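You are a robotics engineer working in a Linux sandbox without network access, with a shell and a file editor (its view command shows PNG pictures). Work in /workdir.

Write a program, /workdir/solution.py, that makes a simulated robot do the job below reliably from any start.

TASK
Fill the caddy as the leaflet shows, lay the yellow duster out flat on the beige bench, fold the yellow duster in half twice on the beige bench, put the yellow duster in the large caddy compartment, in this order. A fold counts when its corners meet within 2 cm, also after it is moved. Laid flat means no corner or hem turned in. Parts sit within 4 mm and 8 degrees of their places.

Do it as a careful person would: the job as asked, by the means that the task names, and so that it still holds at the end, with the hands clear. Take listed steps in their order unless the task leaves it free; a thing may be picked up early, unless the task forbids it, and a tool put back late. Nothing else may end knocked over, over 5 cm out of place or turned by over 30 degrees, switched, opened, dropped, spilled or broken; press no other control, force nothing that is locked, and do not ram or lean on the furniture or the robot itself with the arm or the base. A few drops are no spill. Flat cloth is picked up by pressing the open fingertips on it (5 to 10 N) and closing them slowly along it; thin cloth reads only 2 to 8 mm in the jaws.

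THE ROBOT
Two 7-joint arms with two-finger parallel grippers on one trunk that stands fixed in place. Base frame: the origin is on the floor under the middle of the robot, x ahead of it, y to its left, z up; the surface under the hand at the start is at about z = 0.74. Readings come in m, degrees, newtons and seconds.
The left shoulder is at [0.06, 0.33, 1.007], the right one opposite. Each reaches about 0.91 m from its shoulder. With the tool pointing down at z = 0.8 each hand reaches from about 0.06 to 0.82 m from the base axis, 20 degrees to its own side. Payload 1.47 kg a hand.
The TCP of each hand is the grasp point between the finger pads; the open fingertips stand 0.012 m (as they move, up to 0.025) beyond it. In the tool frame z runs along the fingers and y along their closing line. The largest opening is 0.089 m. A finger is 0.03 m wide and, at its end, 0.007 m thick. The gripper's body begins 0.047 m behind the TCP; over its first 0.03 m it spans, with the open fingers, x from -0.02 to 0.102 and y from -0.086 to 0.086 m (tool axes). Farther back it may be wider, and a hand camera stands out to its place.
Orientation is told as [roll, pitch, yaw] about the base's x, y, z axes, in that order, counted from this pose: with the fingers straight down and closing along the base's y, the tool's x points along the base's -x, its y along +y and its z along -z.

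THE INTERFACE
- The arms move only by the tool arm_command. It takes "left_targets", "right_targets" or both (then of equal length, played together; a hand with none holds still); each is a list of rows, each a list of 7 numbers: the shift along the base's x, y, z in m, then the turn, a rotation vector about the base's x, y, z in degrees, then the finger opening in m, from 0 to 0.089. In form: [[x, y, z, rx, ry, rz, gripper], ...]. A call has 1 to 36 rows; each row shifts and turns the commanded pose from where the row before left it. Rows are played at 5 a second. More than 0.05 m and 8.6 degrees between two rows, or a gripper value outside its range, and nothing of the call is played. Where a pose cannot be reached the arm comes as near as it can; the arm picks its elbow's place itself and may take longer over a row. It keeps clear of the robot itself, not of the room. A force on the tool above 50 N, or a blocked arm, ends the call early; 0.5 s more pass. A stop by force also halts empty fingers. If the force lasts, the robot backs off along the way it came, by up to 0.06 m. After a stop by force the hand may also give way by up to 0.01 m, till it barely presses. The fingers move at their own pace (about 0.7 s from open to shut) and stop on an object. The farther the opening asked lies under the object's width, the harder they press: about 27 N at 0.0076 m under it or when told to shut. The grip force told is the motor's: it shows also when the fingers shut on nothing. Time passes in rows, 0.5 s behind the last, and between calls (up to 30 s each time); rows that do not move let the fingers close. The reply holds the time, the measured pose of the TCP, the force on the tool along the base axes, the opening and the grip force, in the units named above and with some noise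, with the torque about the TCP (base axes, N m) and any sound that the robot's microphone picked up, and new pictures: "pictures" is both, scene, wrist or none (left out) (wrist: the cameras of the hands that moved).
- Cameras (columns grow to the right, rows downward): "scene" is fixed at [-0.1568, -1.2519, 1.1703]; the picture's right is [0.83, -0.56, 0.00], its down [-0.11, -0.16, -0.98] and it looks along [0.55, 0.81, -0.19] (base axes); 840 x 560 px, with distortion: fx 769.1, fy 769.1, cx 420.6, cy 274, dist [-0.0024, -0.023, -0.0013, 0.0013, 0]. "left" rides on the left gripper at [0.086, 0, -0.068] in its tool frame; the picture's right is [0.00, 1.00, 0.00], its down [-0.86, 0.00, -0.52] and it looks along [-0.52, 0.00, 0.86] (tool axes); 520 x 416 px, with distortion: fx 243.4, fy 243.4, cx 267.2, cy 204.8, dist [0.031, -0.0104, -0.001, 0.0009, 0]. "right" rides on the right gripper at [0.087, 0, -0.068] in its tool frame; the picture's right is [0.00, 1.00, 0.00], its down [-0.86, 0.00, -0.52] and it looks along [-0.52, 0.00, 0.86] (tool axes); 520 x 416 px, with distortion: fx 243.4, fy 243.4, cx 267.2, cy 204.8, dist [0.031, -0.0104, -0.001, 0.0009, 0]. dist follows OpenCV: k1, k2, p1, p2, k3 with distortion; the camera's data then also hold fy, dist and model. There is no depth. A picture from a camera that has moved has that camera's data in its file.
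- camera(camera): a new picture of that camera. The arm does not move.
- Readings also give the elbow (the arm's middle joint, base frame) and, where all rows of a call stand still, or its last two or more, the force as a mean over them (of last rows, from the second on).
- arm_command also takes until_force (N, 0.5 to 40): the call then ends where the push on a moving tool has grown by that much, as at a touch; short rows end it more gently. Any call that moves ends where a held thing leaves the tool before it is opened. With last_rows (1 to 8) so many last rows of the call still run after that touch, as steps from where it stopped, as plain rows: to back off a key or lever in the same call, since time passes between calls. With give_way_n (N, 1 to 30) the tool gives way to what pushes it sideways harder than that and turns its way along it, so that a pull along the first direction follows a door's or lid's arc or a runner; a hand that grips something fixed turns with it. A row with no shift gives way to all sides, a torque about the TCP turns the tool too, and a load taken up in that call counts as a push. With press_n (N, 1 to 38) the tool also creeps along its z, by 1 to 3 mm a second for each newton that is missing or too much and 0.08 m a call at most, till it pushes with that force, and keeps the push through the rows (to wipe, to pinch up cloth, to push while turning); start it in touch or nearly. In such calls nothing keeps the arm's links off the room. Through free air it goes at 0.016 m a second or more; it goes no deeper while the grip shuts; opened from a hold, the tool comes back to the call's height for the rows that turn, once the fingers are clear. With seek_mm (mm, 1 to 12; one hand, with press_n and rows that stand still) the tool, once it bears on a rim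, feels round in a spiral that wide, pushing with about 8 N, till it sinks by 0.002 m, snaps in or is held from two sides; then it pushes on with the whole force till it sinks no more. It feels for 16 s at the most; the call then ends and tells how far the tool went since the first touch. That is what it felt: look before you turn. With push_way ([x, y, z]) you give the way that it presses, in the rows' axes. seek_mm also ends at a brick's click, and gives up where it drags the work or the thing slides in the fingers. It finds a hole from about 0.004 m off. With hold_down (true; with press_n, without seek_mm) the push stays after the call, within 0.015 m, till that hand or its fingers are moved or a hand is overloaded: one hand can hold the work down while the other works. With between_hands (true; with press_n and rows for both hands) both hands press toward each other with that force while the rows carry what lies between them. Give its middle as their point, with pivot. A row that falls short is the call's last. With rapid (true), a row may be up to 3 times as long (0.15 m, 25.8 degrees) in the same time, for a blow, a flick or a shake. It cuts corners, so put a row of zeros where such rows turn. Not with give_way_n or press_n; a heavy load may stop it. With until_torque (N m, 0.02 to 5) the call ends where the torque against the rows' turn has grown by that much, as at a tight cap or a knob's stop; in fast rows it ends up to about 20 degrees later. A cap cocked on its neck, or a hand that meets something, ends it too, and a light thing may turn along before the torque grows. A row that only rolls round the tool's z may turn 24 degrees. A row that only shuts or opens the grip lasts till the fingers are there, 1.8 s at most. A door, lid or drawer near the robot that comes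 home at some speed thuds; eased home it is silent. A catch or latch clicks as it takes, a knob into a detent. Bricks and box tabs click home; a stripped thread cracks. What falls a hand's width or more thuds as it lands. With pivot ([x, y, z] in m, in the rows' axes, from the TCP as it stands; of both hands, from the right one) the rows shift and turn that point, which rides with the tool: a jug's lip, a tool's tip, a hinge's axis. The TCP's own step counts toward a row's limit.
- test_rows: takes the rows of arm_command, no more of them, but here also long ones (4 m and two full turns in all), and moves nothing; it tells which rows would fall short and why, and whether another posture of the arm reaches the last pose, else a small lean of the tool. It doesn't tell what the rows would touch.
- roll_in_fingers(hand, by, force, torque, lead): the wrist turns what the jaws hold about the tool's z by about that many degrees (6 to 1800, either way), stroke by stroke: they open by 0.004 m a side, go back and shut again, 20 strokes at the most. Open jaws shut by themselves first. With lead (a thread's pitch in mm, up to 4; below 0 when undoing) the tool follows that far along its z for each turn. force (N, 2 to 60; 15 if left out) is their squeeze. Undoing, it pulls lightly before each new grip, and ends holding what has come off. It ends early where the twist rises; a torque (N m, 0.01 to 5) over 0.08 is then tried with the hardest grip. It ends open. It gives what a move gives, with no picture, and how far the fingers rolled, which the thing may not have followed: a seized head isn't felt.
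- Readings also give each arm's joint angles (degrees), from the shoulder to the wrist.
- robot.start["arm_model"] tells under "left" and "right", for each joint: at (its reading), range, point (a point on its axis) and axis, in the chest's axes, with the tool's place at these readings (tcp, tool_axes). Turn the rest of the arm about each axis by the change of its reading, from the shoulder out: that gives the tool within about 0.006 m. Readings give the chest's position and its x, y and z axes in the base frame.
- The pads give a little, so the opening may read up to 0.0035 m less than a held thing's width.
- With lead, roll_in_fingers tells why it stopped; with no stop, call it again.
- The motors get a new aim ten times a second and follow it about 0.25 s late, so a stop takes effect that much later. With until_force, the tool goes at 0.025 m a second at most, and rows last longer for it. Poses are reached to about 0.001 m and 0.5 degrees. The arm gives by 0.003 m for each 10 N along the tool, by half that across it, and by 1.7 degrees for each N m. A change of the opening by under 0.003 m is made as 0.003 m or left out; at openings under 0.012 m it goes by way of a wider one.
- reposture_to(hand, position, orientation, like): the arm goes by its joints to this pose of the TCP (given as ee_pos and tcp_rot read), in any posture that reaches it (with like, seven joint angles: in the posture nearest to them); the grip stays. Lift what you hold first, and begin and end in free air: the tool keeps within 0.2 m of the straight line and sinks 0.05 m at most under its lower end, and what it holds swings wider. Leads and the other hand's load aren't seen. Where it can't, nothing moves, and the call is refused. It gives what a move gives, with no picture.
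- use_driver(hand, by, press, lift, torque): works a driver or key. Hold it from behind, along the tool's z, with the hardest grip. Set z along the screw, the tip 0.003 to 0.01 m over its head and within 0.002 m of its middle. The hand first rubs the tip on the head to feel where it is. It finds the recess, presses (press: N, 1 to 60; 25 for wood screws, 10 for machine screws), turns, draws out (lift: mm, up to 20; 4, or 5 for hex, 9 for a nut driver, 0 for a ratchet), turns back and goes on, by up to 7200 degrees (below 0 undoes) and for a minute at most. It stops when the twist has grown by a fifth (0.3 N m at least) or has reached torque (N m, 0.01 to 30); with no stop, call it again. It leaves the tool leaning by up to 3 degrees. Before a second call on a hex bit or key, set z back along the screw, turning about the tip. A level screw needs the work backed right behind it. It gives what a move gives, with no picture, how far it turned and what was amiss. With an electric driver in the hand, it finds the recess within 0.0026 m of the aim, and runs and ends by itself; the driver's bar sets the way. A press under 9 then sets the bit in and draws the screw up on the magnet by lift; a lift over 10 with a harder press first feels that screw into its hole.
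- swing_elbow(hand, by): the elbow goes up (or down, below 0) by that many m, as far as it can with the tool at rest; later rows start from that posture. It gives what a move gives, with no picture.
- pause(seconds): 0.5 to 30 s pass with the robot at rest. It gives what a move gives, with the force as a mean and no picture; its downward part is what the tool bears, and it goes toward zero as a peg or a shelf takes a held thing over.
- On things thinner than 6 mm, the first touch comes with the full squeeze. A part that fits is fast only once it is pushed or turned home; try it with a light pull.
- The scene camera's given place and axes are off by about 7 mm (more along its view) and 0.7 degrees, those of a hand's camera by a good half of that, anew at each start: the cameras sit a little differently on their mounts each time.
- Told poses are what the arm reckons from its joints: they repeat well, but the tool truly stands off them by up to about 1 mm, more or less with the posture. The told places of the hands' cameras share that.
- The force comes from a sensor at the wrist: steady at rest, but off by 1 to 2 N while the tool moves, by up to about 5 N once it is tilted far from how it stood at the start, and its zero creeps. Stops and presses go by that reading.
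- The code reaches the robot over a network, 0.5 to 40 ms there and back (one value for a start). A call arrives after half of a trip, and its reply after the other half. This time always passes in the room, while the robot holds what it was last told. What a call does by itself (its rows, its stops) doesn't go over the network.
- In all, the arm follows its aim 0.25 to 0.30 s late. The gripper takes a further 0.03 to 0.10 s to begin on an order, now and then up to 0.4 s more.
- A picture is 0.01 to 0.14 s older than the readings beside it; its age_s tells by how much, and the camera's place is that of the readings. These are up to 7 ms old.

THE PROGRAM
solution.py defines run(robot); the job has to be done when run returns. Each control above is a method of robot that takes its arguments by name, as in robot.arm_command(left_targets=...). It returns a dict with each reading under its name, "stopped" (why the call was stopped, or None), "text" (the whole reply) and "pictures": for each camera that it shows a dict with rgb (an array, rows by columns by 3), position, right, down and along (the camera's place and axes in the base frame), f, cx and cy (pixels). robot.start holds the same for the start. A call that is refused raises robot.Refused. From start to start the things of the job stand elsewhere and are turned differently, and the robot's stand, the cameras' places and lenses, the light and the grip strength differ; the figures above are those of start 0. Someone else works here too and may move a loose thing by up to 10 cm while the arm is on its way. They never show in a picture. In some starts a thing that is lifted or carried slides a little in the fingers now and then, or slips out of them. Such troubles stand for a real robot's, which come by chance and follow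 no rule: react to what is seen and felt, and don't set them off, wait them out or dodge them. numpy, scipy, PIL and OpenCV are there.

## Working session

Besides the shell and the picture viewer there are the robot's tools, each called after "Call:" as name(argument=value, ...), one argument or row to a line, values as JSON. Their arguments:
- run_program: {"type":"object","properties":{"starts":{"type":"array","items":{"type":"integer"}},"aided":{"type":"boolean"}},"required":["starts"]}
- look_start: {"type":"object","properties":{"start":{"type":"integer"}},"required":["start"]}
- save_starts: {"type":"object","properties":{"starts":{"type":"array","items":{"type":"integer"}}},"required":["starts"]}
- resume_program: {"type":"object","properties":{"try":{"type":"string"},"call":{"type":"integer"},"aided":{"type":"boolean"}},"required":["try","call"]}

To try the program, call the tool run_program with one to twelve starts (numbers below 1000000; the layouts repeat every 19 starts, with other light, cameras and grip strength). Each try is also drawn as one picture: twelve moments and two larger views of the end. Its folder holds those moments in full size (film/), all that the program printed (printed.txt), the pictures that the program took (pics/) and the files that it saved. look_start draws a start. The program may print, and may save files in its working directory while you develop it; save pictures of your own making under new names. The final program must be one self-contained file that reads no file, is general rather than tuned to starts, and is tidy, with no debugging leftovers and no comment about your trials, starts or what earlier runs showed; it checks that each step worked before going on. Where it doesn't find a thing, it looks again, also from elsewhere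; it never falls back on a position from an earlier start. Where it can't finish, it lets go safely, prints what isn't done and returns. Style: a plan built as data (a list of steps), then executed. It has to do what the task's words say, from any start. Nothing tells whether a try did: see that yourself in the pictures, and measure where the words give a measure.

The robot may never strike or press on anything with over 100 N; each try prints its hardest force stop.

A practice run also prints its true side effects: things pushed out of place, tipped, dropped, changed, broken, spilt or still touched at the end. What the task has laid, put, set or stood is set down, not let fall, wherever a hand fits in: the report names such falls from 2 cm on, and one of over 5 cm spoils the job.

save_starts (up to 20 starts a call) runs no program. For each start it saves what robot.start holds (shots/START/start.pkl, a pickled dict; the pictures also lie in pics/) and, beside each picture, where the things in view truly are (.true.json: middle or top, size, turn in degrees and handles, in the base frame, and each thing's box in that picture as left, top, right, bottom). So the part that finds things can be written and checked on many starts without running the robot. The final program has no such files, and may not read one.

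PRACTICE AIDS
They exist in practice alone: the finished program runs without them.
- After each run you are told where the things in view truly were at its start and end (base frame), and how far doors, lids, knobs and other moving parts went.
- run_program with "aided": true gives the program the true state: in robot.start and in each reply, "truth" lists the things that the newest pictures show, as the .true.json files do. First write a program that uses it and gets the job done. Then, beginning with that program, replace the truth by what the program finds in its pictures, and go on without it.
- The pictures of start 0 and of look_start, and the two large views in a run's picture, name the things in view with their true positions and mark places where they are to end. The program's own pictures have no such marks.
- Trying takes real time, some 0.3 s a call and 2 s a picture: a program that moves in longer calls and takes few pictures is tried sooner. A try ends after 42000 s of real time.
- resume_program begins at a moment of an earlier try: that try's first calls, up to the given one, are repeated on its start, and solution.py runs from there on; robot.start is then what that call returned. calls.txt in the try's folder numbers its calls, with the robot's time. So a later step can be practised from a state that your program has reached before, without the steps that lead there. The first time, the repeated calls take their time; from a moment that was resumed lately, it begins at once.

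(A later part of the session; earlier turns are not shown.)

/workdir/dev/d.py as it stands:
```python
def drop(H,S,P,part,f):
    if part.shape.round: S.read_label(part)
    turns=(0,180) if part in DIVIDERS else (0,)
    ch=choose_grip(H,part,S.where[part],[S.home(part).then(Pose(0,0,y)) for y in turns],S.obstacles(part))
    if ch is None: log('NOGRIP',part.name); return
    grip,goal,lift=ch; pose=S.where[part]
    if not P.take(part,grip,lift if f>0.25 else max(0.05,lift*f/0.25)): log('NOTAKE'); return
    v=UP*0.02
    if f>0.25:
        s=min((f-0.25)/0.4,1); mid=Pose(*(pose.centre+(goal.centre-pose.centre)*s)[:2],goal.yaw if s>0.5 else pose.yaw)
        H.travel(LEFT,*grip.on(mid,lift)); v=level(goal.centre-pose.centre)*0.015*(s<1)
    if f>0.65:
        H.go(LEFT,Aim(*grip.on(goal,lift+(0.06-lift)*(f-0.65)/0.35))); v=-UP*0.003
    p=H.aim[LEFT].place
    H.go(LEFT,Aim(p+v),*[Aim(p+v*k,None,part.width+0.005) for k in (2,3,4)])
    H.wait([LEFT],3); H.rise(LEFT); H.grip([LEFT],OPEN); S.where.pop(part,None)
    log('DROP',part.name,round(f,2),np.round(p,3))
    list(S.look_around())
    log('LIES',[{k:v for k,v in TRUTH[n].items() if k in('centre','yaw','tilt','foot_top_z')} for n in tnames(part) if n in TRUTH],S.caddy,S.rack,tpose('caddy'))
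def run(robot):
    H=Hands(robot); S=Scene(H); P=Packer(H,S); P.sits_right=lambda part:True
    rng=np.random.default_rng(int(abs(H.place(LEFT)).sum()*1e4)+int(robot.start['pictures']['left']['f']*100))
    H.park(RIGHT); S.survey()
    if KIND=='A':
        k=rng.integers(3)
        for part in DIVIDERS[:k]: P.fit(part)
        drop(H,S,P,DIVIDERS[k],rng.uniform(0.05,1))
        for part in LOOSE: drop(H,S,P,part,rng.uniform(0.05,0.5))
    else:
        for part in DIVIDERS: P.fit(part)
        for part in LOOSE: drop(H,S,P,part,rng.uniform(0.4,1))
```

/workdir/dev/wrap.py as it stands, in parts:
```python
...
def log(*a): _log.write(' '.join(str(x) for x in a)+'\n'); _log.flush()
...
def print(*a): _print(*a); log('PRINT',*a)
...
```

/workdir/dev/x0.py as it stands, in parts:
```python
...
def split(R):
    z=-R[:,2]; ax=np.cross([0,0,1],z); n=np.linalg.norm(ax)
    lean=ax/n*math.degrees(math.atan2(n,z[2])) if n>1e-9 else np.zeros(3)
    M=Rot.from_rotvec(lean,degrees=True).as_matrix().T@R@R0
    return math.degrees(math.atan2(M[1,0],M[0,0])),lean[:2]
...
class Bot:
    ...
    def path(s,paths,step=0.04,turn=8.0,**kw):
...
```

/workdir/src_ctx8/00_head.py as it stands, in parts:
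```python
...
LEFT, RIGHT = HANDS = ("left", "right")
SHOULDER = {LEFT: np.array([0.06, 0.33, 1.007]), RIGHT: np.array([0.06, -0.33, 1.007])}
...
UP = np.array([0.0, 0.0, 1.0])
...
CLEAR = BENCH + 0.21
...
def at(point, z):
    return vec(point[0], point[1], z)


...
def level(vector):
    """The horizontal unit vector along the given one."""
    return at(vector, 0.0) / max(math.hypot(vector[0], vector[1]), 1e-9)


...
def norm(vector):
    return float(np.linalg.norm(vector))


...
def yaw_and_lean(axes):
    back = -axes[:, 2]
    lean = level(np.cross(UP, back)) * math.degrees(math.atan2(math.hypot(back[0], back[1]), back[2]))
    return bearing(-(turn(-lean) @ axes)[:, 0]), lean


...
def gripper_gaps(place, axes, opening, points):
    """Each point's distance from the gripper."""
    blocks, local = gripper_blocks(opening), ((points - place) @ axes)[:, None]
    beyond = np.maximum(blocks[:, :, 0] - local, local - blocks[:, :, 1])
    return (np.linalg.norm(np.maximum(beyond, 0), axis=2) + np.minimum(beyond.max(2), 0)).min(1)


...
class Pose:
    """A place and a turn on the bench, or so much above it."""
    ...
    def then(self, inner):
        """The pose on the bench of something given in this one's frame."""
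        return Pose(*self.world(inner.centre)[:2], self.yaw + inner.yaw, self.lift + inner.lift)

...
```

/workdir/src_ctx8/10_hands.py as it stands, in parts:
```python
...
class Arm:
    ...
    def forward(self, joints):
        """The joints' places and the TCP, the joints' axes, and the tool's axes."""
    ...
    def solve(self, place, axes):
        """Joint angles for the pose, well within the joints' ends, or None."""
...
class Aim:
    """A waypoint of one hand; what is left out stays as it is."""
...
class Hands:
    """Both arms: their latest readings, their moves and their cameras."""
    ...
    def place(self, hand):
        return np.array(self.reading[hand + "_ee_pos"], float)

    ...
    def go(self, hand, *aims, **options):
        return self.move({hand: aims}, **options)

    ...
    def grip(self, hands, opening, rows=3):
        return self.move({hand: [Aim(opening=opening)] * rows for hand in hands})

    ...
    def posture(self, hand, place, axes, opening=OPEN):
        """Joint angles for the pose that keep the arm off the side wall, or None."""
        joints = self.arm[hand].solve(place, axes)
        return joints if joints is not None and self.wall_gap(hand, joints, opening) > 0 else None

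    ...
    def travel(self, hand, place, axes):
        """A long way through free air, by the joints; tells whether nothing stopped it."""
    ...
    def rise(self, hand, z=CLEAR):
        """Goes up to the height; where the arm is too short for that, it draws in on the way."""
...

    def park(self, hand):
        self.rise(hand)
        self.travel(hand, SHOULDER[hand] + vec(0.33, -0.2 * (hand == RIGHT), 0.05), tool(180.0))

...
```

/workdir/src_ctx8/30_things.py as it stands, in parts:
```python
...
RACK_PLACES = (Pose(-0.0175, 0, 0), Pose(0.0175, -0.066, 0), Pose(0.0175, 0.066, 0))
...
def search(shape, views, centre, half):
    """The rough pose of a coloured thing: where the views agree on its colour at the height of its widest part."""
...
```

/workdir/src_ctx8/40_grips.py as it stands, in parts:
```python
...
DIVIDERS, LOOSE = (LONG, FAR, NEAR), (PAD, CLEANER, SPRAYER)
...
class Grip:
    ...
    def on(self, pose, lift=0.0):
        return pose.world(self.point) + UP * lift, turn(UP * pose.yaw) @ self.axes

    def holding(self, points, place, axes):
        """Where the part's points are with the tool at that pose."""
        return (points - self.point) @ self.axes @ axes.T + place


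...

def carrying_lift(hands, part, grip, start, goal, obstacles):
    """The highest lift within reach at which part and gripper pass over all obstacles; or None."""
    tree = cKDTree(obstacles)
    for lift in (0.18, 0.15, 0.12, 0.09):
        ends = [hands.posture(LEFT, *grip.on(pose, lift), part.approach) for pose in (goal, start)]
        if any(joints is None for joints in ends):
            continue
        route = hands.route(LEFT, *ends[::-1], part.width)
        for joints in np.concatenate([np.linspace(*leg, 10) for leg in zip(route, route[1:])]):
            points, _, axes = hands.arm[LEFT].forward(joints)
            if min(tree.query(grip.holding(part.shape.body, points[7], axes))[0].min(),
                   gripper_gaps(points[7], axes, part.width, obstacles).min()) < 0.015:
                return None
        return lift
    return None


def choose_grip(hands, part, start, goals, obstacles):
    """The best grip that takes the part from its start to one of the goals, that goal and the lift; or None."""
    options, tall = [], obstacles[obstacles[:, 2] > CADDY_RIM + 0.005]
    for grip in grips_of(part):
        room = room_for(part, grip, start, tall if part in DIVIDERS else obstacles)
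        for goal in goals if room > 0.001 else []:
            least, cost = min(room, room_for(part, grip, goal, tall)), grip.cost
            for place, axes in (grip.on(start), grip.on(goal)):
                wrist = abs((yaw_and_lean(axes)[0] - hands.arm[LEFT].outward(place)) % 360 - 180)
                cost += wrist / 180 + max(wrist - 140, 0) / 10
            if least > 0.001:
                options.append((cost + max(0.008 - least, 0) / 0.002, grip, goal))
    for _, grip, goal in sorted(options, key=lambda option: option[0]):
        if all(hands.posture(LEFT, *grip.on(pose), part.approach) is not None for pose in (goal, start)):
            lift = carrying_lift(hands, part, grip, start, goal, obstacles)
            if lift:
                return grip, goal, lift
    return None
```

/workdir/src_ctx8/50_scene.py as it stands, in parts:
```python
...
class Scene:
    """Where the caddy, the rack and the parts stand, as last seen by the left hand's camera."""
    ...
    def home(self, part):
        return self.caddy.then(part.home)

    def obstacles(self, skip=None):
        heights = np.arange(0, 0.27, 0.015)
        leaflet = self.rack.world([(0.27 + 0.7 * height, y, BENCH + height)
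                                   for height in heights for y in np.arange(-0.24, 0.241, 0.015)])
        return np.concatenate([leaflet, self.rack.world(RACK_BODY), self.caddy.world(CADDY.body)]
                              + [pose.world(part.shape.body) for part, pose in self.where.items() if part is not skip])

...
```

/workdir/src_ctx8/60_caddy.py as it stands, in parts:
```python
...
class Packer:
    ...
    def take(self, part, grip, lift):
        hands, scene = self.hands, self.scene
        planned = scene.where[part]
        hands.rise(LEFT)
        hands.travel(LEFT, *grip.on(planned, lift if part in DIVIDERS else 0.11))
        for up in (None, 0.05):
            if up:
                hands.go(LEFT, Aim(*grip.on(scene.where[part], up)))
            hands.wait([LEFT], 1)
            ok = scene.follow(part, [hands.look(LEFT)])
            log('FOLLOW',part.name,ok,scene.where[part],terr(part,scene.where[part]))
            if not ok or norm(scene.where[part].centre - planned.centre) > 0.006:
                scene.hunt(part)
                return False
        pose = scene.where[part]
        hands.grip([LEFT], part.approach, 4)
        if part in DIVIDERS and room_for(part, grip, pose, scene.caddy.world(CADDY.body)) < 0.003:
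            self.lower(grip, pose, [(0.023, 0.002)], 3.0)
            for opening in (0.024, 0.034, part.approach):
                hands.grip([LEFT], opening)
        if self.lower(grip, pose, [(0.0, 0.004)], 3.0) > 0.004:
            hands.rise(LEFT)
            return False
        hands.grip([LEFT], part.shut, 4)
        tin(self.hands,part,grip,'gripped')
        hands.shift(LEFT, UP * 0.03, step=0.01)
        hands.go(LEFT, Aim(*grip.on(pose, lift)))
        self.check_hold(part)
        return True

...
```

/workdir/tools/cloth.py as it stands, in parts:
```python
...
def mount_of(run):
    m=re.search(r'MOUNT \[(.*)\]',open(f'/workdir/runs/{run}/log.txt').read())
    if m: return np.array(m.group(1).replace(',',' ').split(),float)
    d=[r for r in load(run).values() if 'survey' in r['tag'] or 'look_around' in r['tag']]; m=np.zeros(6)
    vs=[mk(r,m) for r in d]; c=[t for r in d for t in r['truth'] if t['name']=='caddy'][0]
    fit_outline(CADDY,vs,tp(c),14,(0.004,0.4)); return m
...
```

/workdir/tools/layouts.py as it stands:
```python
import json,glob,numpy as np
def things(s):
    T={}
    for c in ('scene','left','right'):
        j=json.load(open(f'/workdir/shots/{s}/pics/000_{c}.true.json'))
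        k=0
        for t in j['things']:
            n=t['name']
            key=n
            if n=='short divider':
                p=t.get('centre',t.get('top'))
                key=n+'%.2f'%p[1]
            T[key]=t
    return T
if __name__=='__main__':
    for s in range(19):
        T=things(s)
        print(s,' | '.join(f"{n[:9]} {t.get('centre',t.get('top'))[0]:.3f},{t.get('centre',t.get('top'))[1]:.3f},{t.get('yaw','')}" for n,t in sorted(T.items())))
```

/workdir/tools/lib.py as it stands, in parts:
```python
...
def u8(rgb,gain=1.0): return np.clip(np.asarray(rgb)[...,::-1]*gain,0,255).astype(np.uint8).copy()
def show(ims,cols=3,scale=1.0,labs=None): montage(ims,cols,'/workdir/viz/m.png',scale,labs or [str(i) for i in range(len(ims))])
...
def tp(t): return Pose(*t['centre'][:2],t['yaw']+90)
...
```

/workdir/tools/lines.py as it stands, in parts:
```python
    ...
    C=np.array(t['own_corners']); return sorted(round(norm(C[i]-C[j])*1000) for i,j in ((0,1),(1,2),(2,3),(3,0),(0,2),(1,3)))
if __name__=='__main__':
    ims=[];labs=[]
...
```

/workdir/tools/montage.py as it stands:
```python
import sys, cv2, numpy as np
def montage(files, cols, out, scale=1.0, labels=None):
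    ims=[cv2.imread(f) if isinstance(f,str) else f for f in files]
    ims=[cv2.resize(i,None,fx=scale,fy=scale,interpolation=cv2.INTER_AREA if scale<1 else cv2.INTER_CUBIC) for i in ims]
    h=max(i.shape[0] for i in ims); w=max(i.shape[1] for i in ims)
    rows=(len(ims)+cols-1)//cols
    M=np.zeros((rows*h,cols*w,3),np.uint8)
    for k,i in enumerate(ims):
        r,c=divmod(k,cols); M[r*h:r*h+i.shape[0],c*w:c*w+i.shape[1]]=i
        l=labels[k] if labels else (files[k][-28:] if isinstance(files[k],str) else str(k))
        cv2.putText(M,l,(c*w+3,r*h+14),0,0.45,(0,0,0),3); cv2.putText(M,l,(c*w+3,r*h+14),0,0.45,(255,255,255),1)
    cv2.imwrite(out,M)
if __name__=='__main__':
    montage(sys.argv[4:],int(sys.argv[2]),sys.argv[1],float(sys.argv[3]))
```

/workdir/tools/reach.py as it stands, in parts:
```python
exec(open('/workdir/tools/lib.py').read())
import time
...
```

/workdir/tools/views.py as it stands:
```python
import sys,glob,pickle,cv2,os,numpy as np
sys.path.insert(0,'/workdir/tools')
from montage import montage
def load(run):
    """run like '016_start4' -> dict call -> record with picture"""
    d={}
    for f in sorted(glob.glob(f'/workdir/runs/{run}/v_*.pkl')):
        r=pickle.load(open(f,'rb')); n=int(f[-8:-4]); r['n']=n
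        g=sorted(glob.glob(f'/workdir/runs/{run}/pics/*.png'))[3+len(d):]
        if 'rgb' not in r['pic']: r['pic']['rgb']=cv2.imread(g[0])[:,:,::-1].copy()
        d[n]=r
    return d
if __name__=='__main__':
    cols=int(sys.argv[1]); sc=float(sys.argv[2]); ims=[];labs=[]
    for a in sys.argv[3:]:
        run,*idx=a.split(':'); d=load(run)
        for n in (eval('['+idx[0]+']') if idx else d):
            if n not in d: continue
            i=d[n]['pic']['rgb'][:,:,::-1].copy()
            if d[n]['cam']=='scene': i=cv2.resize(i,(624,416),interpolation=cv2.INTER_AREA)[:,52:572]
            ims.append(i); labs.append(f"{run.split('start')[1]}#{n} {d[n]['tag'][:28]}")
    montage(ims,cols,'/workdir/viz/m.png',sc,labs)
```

```bash
cd /workdir && cat > tools/drops.py <<'E'
exec(open('/workdir/tools/lib.py').read())
import re,os
def drops(run):
    """list of dicts: name, call before the look-around, views, truth, mount, caddy, rack"""
    d=load(run); out=[]; cur=None
    for l in open(f'/workdir/runs/{run}/log.txt'):
        if l.startswith('MOUNT'): m=np.array(eval(l[6:l.index(']')+1]))
        g=re.match(r'  #(\d+)',l)
        if g: n=int(g[1])
        if l.startswith('DROP') or l.startswith('LOST'):
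            cur={'name':re.match(r'\w+ ([a-z ]+) ',l)[1],'call':n,'ns':[],'run':run,'mount':m}
        elif cur and ' camera ' in l: cur['ns'].append(n)
        elif cur and l.startswith('LIES'):
            ps=re.findall(r'\(([-\d.]+),([-\d.]+),([-\d.]+)\)',l); cur['caddy'],cur['rack']=[Pose(float(x)/1000,float(y)/1000,float(w)) for x,y,w in ps[:2]]
            cur['recs']=[d[k] for k in cur['ns']]; cur['lies']=eval(l[5:l.index('}]')+2]); out.append(cur); cur=None
    return out
if __name__=='__main__':
    ims=[];labs=[]
    for run in sorted(os.listdir('/workdir/runs')):
        if run.startswith(sys.argv[1]):
            for c in drops(run):
                if re.search(sys.argv[2],c['name']):
                    r=c['recs'][min(3,len(c['recs'])-1)]; ims.append(u8(r['pic']['rgb'])[:300,60:460]); labs.append(run[-3:]+' '+c['name'])
    show(ims,int(sys.argv[3]),float(sys.argv[4]),labs)
E
python tools/drops.py 064 'divider|sponge' 5 0.95; grep -B8 -A3 NOTAKE runs/064_start12[08]/log.txt | cut -c24-200 | sed 's/j\[[^]]*\]//' | grep -v 'look_around' ; grep -B6 ^LOST runs/064_start126/log.txt | cut -c1-200
```

```text
xt:NOTAKE
xt-  #172 215s/189 travel<look_from<look_at l:[ 0.3296 -0.0203 0.9715] [ 0.  0.3 127.7] F[0.6 0.3 0.2] T[-0.04 0.1  0.01] w0.0887  head pan, tilt: [2.
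xt-  #173 216s/190 wait<look_from<look_at l:[ 0.3296 -0.0204 0.9714] [ 0.  0.2 127.7] F[0.4 0.1 0.1] T[-0.01 0.07 0.01] w0.0887  head pan, tilt: [2.8,
xt-  #174 camera left look_from<look_at<read_label

xt:NOTAKE
  #215 271s/229 lower<take<drop l:[0.5866 0.5681 0.8805] [  0.4  9.9 -143.6] F[ 0.9 -0.1 0.5] T[0.  0.13 0. ] w0.0499 j[-23, 19, -1, 110, -2, 41, 14]
  #216 272s/231 grip<take<drop l:[0.5865 0.5681 0.8805] [  0.4  9.9 -143.6] F[0.7 0.2 0.3] T[-0.05 0.1 -0.01] w0.0255 j[-23, 19, -1, 110, -2, 41, 14]
  #217 camera left tin<take<drop
INHAND glass spray gripped [ 3.7 -0.3 -0.4] yaw -3 tilt 0 w 0.0255 28.1 BIG
  #218 273s/232 take<drop l:[0.5868 0.5684 0.9118] [  0.4  10. -143.6] F[ 0.9 0. -0.2] T[-0.01 0.12 0.01] w0.0235 j[-23, 17, -1, 108, -2, 46, 14]
  #219 274s/233 take<drop l:[0.5865 0.5684 0.9204] [  0.4  9.9 -143.6] F[ 0.7 -0.1 -0.1] T[ 0.  0.09 -0.01] w0.0 j[-23, 16, -1, 107, -2, 47, 14] stopped in row 1 (left hand): the held thing left the t
LOST glass spray [0.5865 0.5684 0.9204] 0.0 22.8
```

View /workdir/viz/m.png

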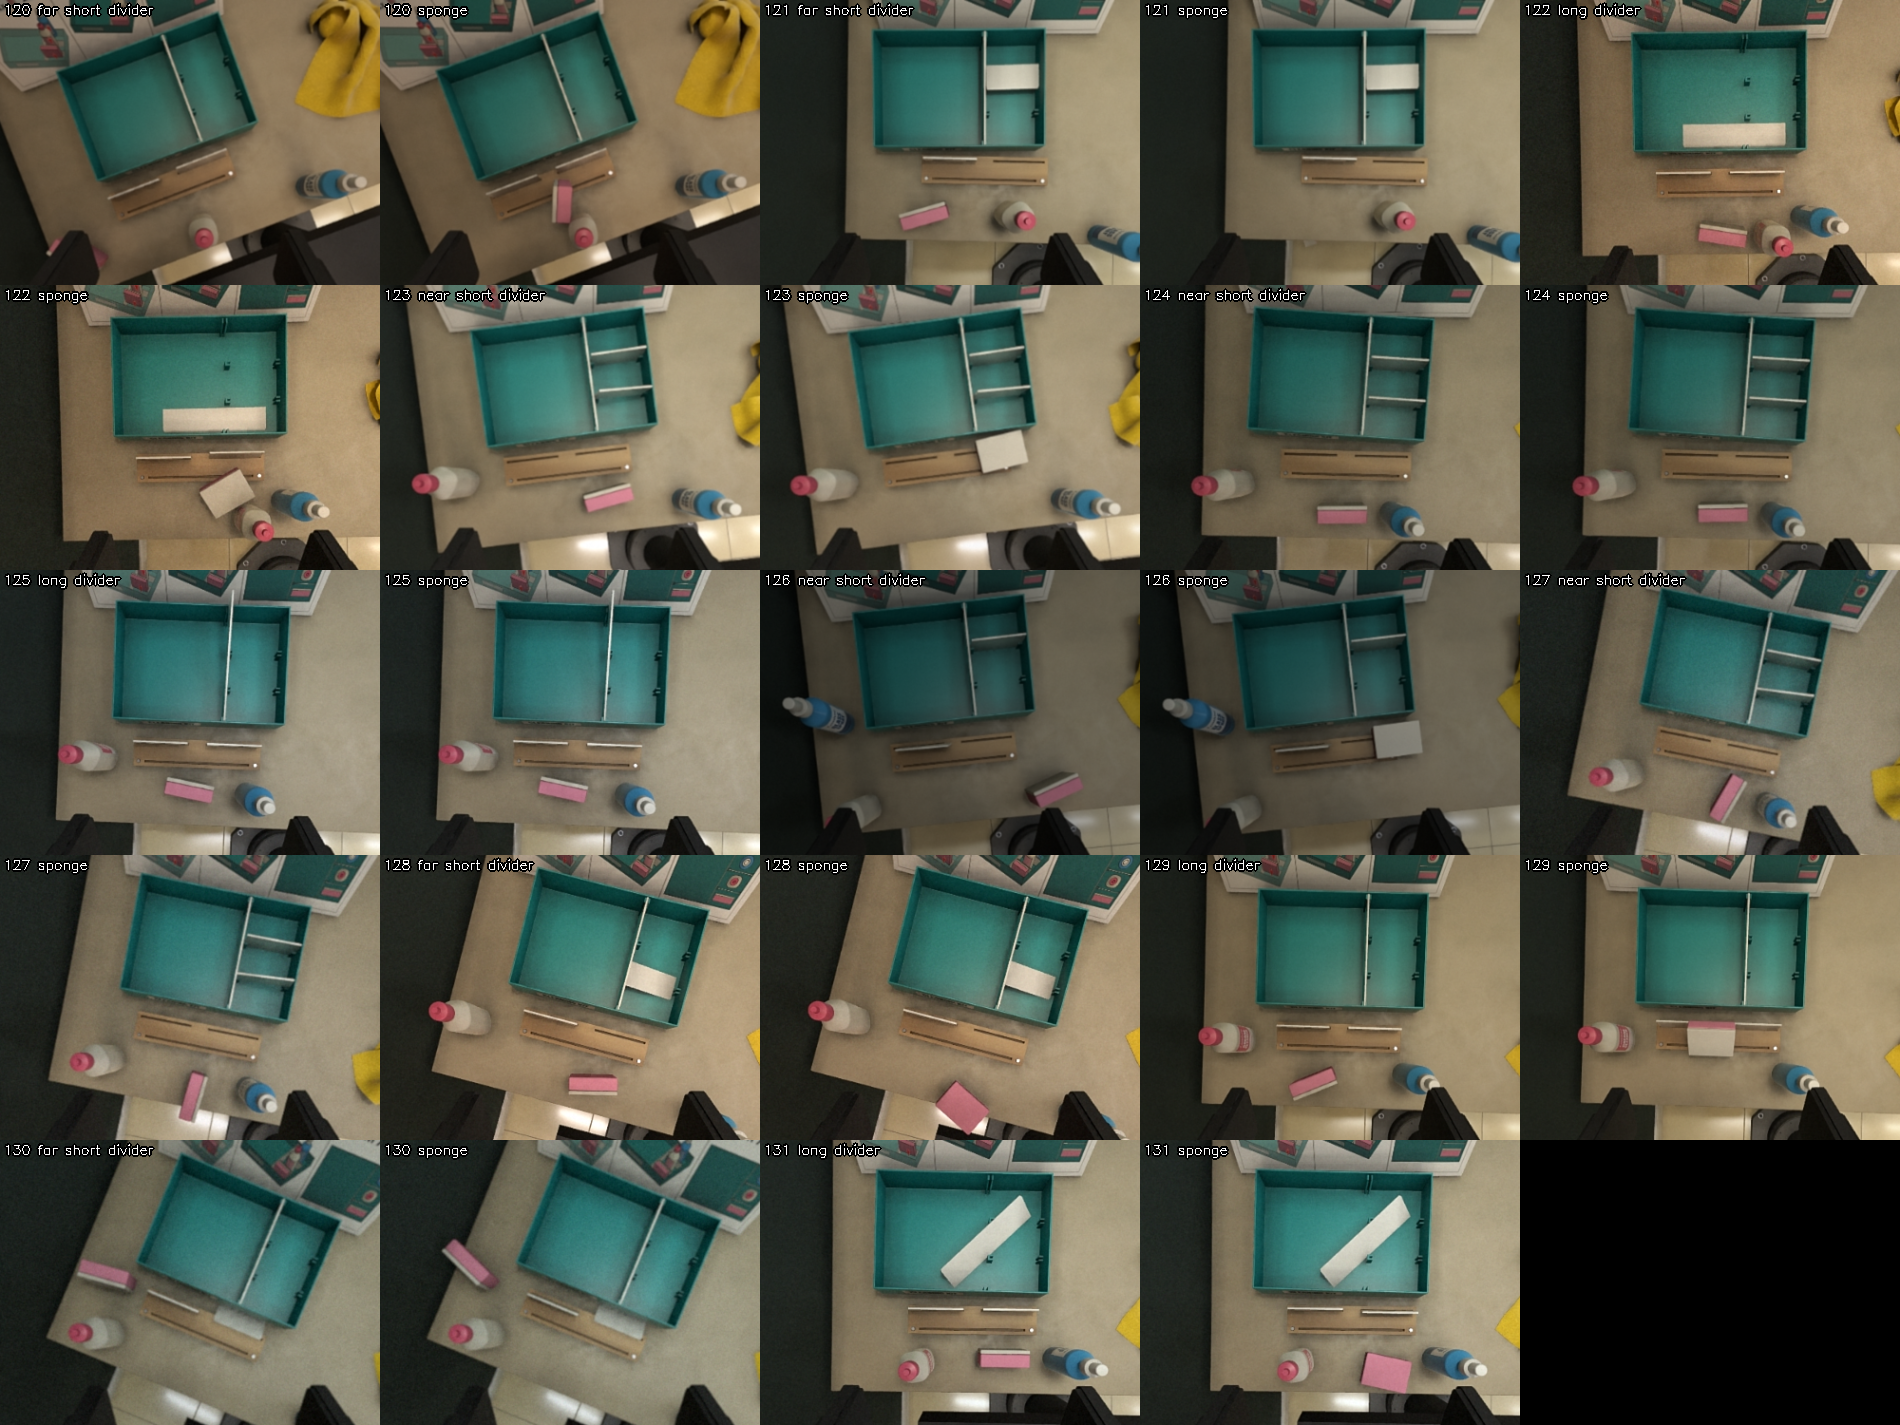

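```bash
cd /workdir && for s in 120 128; do grep -B34 NOTAKE runs/064_start$s/log.txt | sed 's/j\[[^]]*\]//' | grep -v 'look_around' | cut -c1-190; done; python tools/drops.py 064 'cream|spray' 5 0.95
```

```text
  #140 180s/158 travel<look_from<look_at l:[0.3251 0.1954 0.9714] [ 0.  -0.1 123.2] F[ 0.2 0. -0.1] T[0.02 0.03 0.01] w0.0887  head pan, tilt: [2.8, 58.4]
  #141 181s/158 wait<look_from<look_at l:[0.3251 0.1954 0.9715] [ -0.1 -0.1 123.2] F[0.2 0.1 0.1] T[-0.01 0.03 0.01] w0.0887  head pan, tilt: [2.8, 58.4]
  #142 camera left look_from<look_at<read_label
  #143 183s/160 travel<look_from<look_at l:[0.3522 0.3487 0.9714] [  0.2  -0.2 -146.8] F[0.3 0. 0.1] T[0.01 0.04 0. ] w0.0887  head pan, tilt: [2.8, 58.4]
  #144 184s/161 wait<look_from<look_at l:[0.3522 0.3483 0.9714] [  0.1  -0.2 -147. ] F[ 0.2 -0.1 0.2] T[0.02 0.03 0. ] w0.0887  head pan, tilt: [2.8, 58.4]
  #145 camera left look_from<look_at<read_label
  #146 186s/165 travel<take<drop l:[0.2623 0.2811 0.988 ] [ 0.  -9.9 105.9] F[0.3 0.1 0.1] T[-0.01 0.07 0.02] w0.0887  head pan, tilt: [2.8, 58.4]
  #147 187s/166 wait<take<drop l:[0.2626 0.2811 0.9882] [ 0.  -9.9 106.1] F[0.2 0.1 0.1] T[0.  0.05 0.02] w0.0887  head pan, tilt: [2.8, 58.4]
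  #148 camera left take<drop
FOLLOW cream cleaner True (265.4,288.3,-104.00) (2.1,1.1,6.00)
  #149 188s/167 take<drop l:[0.2665 0.2854 0.9284] [ 0.1 -9.9 106.1] F[0.2 0.1 0.2] T[-0.02 0.05 0.02] w0.0887  head pan, tilt: [2.8, 58.4]
  #150 189s/167 wait<take<drop l:[0.2664 0.2853 0.9286] [ 0.  -9.9 106. ] F[0.2 0.1 0.1] T[-0.01 0.05 0.02] w0.0887  head pan, tilt: [2.8, 58.4]
  #151 camera left take<drop
FOLLOW cream cleaner True (265.0,289.9,-104.00) (3.5,1.9,6.00)
  #152 190s/168 rise<hunt<take l:[0.2663 0.2854 0.9503] [ 0.  -9.9 106. ] F[0.4 0.1 0. ] T[0.  0.07 0.01] w0.0887  head pan, tilt: [2.8, 58.4]
  #153 191s/169 grip<hunt<take l:[0.2663 0.2854 0.9503] [ 0.  -9.9 106.1] F[ 0.4 -0.1 0. ] T[0.02 0.07 0.01] w0.0887  head pan, tilt: [2.8, 58.4]
NOTAKE
  #177 220s/194 travel<look_from<look_at l:[0.2232 0.1288 0.9716] [-0.3 -0.2 63. ] F[0. 0.1 0. ] T[0.  0.01 0. ] w0.0888 
  #178 221s/195 wait<look_from<look_at l:[0.2237 0.1287 0.9718] [-0.2 -0.1 63.1] F[0.2 0.1 0.1] T[-0.01 0.04 -0.01] w0.0888 
  #179 camera left look_from<look_at<read_label
  #180 225s/198 travel<look_from<look_at l:[0.3217 0.3187 0.9716] [ -0.2  -0.2 -116.7] F[ 0.1 -0.1 0. ] T[ 0.02 0.02 -0.01] w0.0888 
  #181 225s/198 wait<look_from<look_at l:[0.3216 0.3186 0.9715] [ -0.2  -0.2 -116.8] F[0.2 0. 0. ] T[ 0.02 0.03 -0.01] w0.0888 
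  #182 camera left look_from<look_at<read_label
  #183 228s/201 travel<take<drop l:[0.2722 0.2222 0.9921] [ -0.2  0.1 149. ] F[ 0.2 0.3 -0.1] T[-0.04 0.04 0.01] w0.0888 
  #184 229s/201 wait<take<drop l:[0.2723 0.2223 0.9921] [ -0.1  0. 149.2] F[0.3 0.4 0.1] T[-0.06 0.06 0. ] w0.0888 
  #185 camera left take<drop
FOLLOW glass spray True (271.0,224.2,-76.00) (1.6,1.6,1.00)
  #186 230s/202 take<drop l:[0.2708 0.2239 0.9315] [ -0.1 -0.1 149.2] F[0.3 0.3 0.1] T[-0.03 0.05 0. ] w0.0888 
  #187 230s/203 wait<take<drop l:[0.2708 0.2239 0.9318] [ -0.1  0. 149.2] F[0.2 0.4 0.1] T[-0.04 0.03 0. ] w0.0888 
  #188 camera left take<drop
FOLLOW glass spray False (271.0,224.2,-76.00) (1.6,1.6,1.00)
  #189 231s/204 rise<hunt<take l:[0.2712 0.2239 0.9503] [ -0.1  0.1 149.2] F[0.3 0.2 0.3] T[-0.03 0.04 0. ] w0.0888 
  #190 232s/204 grip<hunt<take l:[0.2711 0.2239 0.9499] [ -0.1  0. 149.2] F[0.1 0.2 0.1] T[-0.03 0.03 0. ] w0.0888 
NOTAKE
```

View /workdir/viz/m.png

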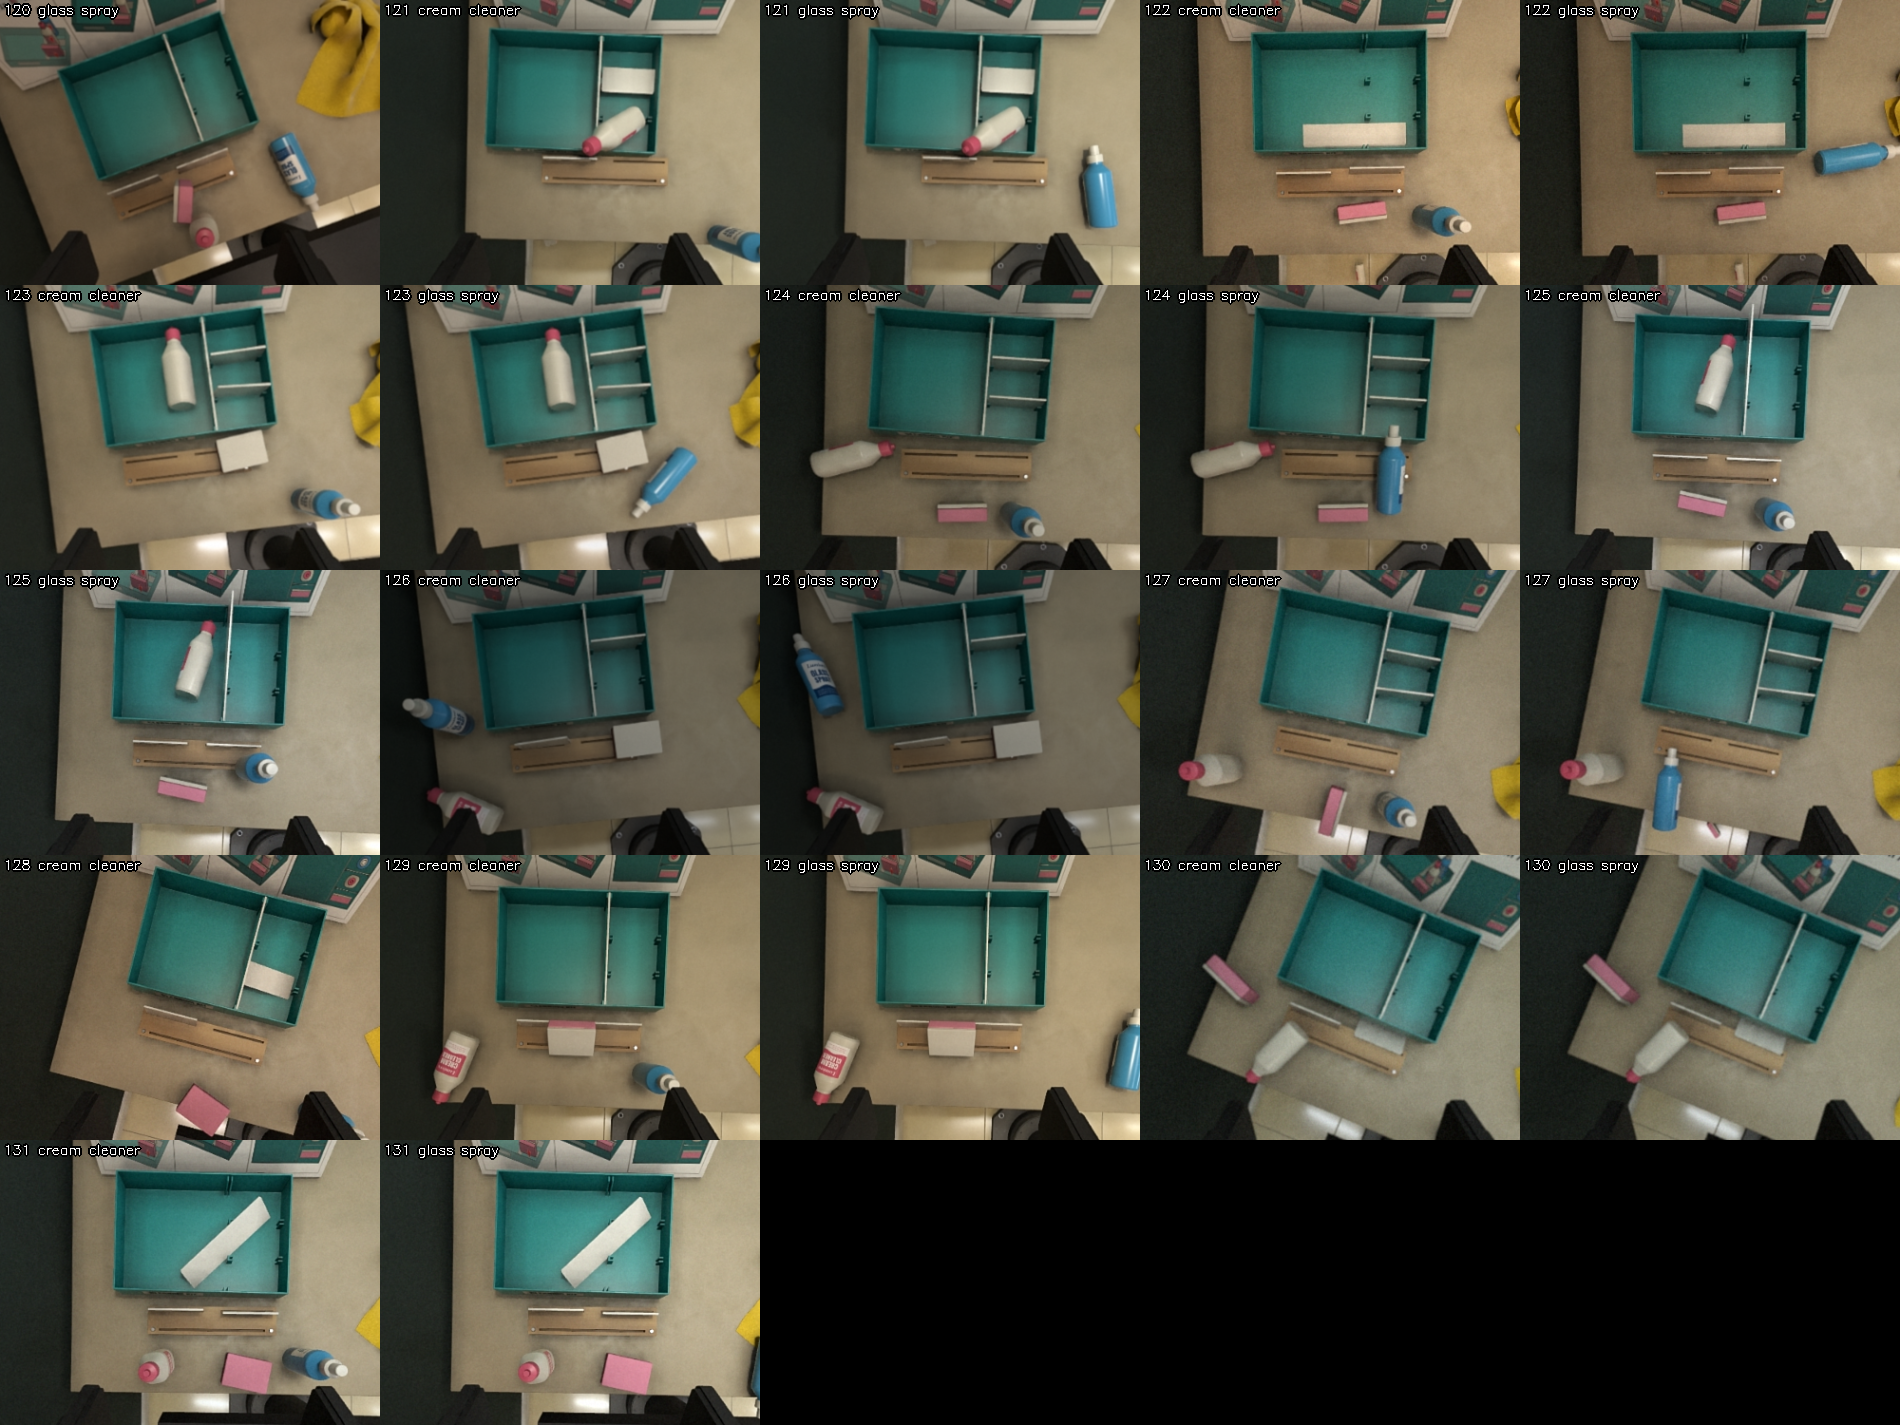

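```bash
cd /workdir && cat > /tmp/scan.py <<'E'
import glob,pickle,os,numpy as np
n=0
for run in sorted(os.listdir('runs')):
    fs=sorted(glob.glob(f'runs/{run}/v_*.pkl'))
    if len(fs)<6: continue
    last={}; n+=1
    for f in fs:
        try: r=pickle.load(open(f,'rb'))
        except Exception: continue
        if not r.get('truth') or not r.get('reading'): continue
        for t in r['truth']:
            nm=t['name']
            if 'centre' not in t or nm in('short divider','folded blue t-shirt'): continue
            c=np.array(t['centre'])
            if nm in last:
                p,first,tag,lo=last[nm]
                if first and np.linalg.norm((c-p)[:2])>0.008:
                    if abs(c[2]-p[2])<0.003 and lo>0.08 and not any(k in r['tag'] for k in('tin','sits','sight')): print(run,f[-8:-4],nm,p,c,tag,r['tag'],round(lo,2))
                    first=False
                last[nm]=(c,first,r['tag'],1.0)
            else: last[nm]=(c,True,r['tag'],1.0)
        for nm,(c,first,tag,lo) in last.items():
            d=min(np.linalg.norm((np.array(r['reading'][h+'_ee_pos'])-c)[:2])+ (0 if nm!='yellow duster' else -0.2) for h in('left','right'))
            last[nm]=(c,first,tag,d)
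print(n)
E
timeout 560 python /tmp/scan.py | cut -c1-220 | tail -30
```

```text
052_start0 0169 thumb nut [ 0.644 -0.116  0.425] [ 0.644 -0.06   0.425] take_side<quarter take_side<quarter 1.0
052_start0 0171 edge brush [ 0.67  -0.19   0.433] [ 0.67  -0.252  0.433] quarter quarter 1.0
056_start17 0084 pink sponge [0.294 0.306 0.77 ] [0.278 0.301 0.77 ] take_side<stow stow 0.3
064_start121 0160 caddy [0.653 0.413 0.765] [0.646 0.424 0.765] tin<take<drop look_from<look_around<drop 0.25
112
```

```bash
cd /workdir && cat tools/layouts.py | head -20; cat > /tmp/scan2.py <<'E'
import glob,pickle,os,numpy as np,sys
sys.path.insert(0,'tools')
from layouts import things
n=0
for run in sorted(os.listdir('runs')):
    fs=sorted(glob.glob(f'runs/{run}/v_*.pkl'))
    if len(fs)<6 or 'survey' not in open(f'runs/{run}/log.txt').read()[:3000]: continue
    L=things(int(run.split('start')[1])%19); n+=1; seen={}
    for f in fs[:8]:
        r=pickle.load(open(f,'rb'))
        for t in r.get('truth') or []:
            if 'centre' in t: seen[t['name']]=t['centre']
    for nm,c in seen.items():
        if nm in L and nm!='short divider':
            d=np.linalg.norm(np.array(c)-L[nm]['centre'])
            if d>0.01: print(run,nm,c,L[nm]['centre'])
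print(n)
E
python /tmp/scan2.py | tail
```

```text
import json,glob,numpy as np
def things(s):
    T={}
    for c in ('scene','left','right'):
        j=json.load(open(f'/workdir/shots/{s}/pics/000_{c}.true.json'))
        k=0
        for t in j['things']:
            n=t['name']
            key=n
            if n=='short divider':
                p=t.get('centre',t.get('top'))
                key=n+'%.2f'%p[1]
            T[key]=t
    return T
if __name__=='__main__':
    for s in range(19):
        T=things(s)
        print(s,' | '.join(f"{n[:9]} {t.get('centre',t.get('top'))[0]:.3f},{t.get('centre',t.get('top'))[1]:.3f},{t.get('yaw','')}" for n,t in sorted(T.items())))
022_start16 long divider [0.519, 0.465, 0.836] [0.344, 0.51, 0.765]
023_start16 long divider [0.519, 0.464, 0.766] [0.344, 0.51, 0.765]
76
```

```bash
cd /workdir && python - <<'E'
import re
p='src/40_grips.py'; s=open(p).read()
old=s[s.index('def carrying_lift'):s.index('def choose_grip')]
new='''def carrying_lift(hands, part, grip, start, goal, obstacles):
    """The least lift at which part and gripper pass well clear of all obstacles; or None."""
    tree = cKDTree(obstacles)

    def clear(joints):
        points, _, axes = hands.arm[LEFT].forward(joints)
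        return (tree.query(grip.holding(part.shape.body, points[7], axes))[0].min() > 0.025
                and gripper_gaps(points[7], axes, part.width, obstacles).min() > 0.015)

    for lift in (0.09, 0.12, 0.15, 0.19):
        ends = [hands.posture(LEFT, *grip.on(pose, lift), part.approach) for pose in (start, goal)]
        if all(joints is not None for joints in ends):
            route = hands.route(LEFT, *ends, part.width)
            if all(map(clear, np.concatenate([np.linspace(*leg, 12) for leg in zip(route, route[1:])]))):
                return lift
    return None


'''
s=s.replace(old,new); open(p,'w').write(s)
p='src/10_hands.py'; s=open(p).read()
s=s.replace('''    def park(self, hand):''','''    def come_down_to(self, hand, place, axes):
        """Travels at a clear height to above the pose, or as near to that as the arm reaches, and goes down to it."""
        over = at(place, max(place[2], CLEAR + 0.1 * (1 + axes[2, 2])))
        for _ in range(10):
            if self.arm[hand].solve(over, axes) is None:
                over = over + 0.01 * level(SHOULDER[hand] - place)
        self.rise(hand)
        return self.travel(hand, over, axes) and (norm(over - place) < 0.001 or self.go(hand, Aim(place, axes)))

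    def park(self, hand):''')
open(p,'w').write(s)
p='src/60_caddy.py'; s=open(p).read()
s=s.replace('''        hands.rise(LEFT)
        hands.travel(LEFT, *grip.on(planned, lift if part in DIVIDERS else 0.11))
''','''        hands.come_down_to(LEFT, *grip.on(planned, 0.12))
''')
open(p,'w').write(s)
p='dev/d.py'; s=open(p).read()
s=s.replace("v=UP*0.02","v=UP*0.003").replace("part.width+0.005","part.width+0.008").replace("if not P.take(part,grip,lift if f>0.25 else max(0.05,lift*f/0.25)): log('NOTAKE'); return","log('LIFT',lift)\n    if not P.take(part,grip,lift if f>0.25 else max(0.035,lift*f/0.25)): log('NOTAKE'); return")
s=s.replace("lift+(0.06-lift)*(f-0.65)/0.35","lift+(0.035+0.03*(part in DIVIDERS)-lift)*(f-0.65)/0.35").replace("rng.uniform(0.4,1)","rng.uniform(0.1,1)")
open(p,'w').write(s)
E
cat > tools/plans.py <<'E'
exec(open('/workdir/tools/lib.py').read())
import time
class R: pass
for s in range(19):
    st=pickle.load(open(f'/workdir/shots/{s}/start.pkl','rb')); r=R(); r.start=st
    H=Hands(r); S=Scene(H); T=layout(s); TT={}
    for run in sorted(glob.glob('/workdir/runs/*/v_0006.pkl')):
        if int(run.split('start')[1].split('/')[0])%19==s:
            for f in sorted(glob.glob(run[:-8]+'00[012]*.pkl')):
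                for t in pickle.load(open(f,'rb')).get('truth') or []: TT.setdefault(t['name'],t)
            if len(TT)>7: break
    T={**TT,**T}
    try: S.caddy=tp(T['caddy']); c=T['long divider']['centre']
    except KeyError: print(s,'?'); continue
    S.rack=Pose(c[0]+0.0175,c[1],0); H.wall=S.rack.y+0.28
    S.where={q:S.rack.then(pl) for q,pl in zip(DIVIDERS,RACK_PLACES)}
    for q,n in zip(LOOSE,('pink sponge','cream cleaner bottle','glass spray bottle')): S.where[q]=tp(T[n])
    o=[]; t=time.time()
    for q in DIVIDERS+LOOSE:
        ch=choose_grip(H,q,S.where[q],[S.home(q).then(Pose(0,0,y)) for y in ((0,180) if q in DIVIDERS else (0,))],S.obstacles(q))
        o.append(f"{ch[2]}/{norm(yaw_and_lean(ch[0].axes)[1]):.0f}/{abs(ch[0].point[1]):.2f}" if ch else 'NONE'); S.where[q]=S.home(q)
    print(s,*o,round(time.time()-t,1))
E
python tools/plans.py
```

```text
0 0.09/0/0.01 0.09/0/0.00 0.09/0/0.00 0.09/0/0.00 0.09/0/0.00 0.15/10/0.00 2.1
1 0.09/0/0.00 0.09/0/0.00 0.09/0/0.00 0.09/0/0.00 0.09/0/0.00 0.15/10/0.00 1.3
2 0.09/0/0.00 0.09/0/0.00 0.09/0/0.00 0.09/0/0.00 0.09/0/0.00 0.15/10/0.00 1.8
3 0.09/0/0.01 0.09/0/0.00 0.09/0/0.00 0.09/0/0.00 0.09/0/0.00 0.15/0/0.00 1.2
4 0.09/0/0.06 0.09/0/0.00 0.09/0/0.00 0.09/0/0.00 0.09/0/0.00 0.12/0/0.00 1.2
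5 0.09/0/0.00 0.09/0/0.00 0.09/0/0.00 0.09/0/0.00 0.09/0/0.00 0.19/20/0.00 1.6
6 0.09/0/0.04 0.09/0/0.00 0.09/0/0.00 0.09/0/0.01 0.09/10/0.00 0.15/0/0.00 1.1
7 0.09/0/0.03 0.09/0/0.00 0.09/0/0.00 0.09/0/0.00 0.09/0/0.00 0.15/10/0.00 2.3
8 0.09/0/0.00 0.09/0/0.00 0.09/0/0.00 0.12/0/0.00 0.12/0/0.00 0.19/30/0.00 2.5
9 0.09/0/0.01 0.09/0/0.00 0.09/0/0.00 0.09/0/0.00 0.09/0/0.00 0.15/0/0.00 1.1
10 0.09/0/0.00 0.09/0/0.00 0.09/0/0.00 0.12/0/0.00 0.09/0/0.00 0.19/20/0.00 1.8
11 0.09/0/0.03 0.09/0/0.00 0.09/0/0.00 0.09/0/0.00 0.09/0/0.00 0.15/0/0.00 1.2
12 0.09/0/0.00 0.09/0/0.00 0.09/0/0.00 0.09/0/0.00 0.09/0/0.00 0.12/10/0.00 1.1
13 0.09/0/0.00 0.09/0/0.00 0.09/0/0.00 0.09/0/0.02 0.09/0/0.00 0.15/0/0.00 1.2
14 0.09/0/0.00 0.09/0/0.00 0.09/0/0.00 0.09/20/0.01 0.09/0/0.00 0.15/0/0.00 1.0
15 0.09/0/0.01 0.09/0/0.00 0.09/0/0.00 0.09/0/0.00 0.09/0/0.00 0.15/0/0.00 1.2
16 0.09/0/0.00 0.09/0/0.00 0.09/0/0.00 0.09/0/0.02 0.09/0/0.00 0.15/0/0.00 1.0
17 0.09/0/0.01 0.09/0/0.00 0.09/0/0.00 0.09/30/0.01 0.09/0/0.00 0.15/0/0.00 1.3
18 0.09/0/0.04 0.09/0/0.00 0.09/0/0.00 0.09/0/0.00 0.09/30/0.01 0.15/10/0.00 1.8
```

```bash
cd /workdir && sed -i 's/(0.09, 0.12, 0.15, 0.19)/(0.09, 0.12, 0.15, 0.175)/' src/40_grips.py && python tools/plans.py | awk '{print $1,$7}' | tr '\n' ';'; tools/b.sh "dev/d.py dev/k.py"; cat dev/k.py
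```

```text
0 0.15/10/0.00;1 0.15/10/0.00;2 0.15/10/0.00;3 0.15/0/0.00;4 0.12/0/0.00;5 0.175/20/0.00;6 0.15/0/0.00;7 0.15/10/0.00;8 0.175/20/0.00;9 0.15/0/0.00;10 0.175/20/0.00;11 0.15/0/0.00;12 0.12/10/0.00;13 0.15/0/0.00;14 0.15/0/0.00;15 0.15/0/0.00;16 0.15/0/0.00;17 0.15/0/0.00;18 0.15/10/0.00;KIND='B'
```

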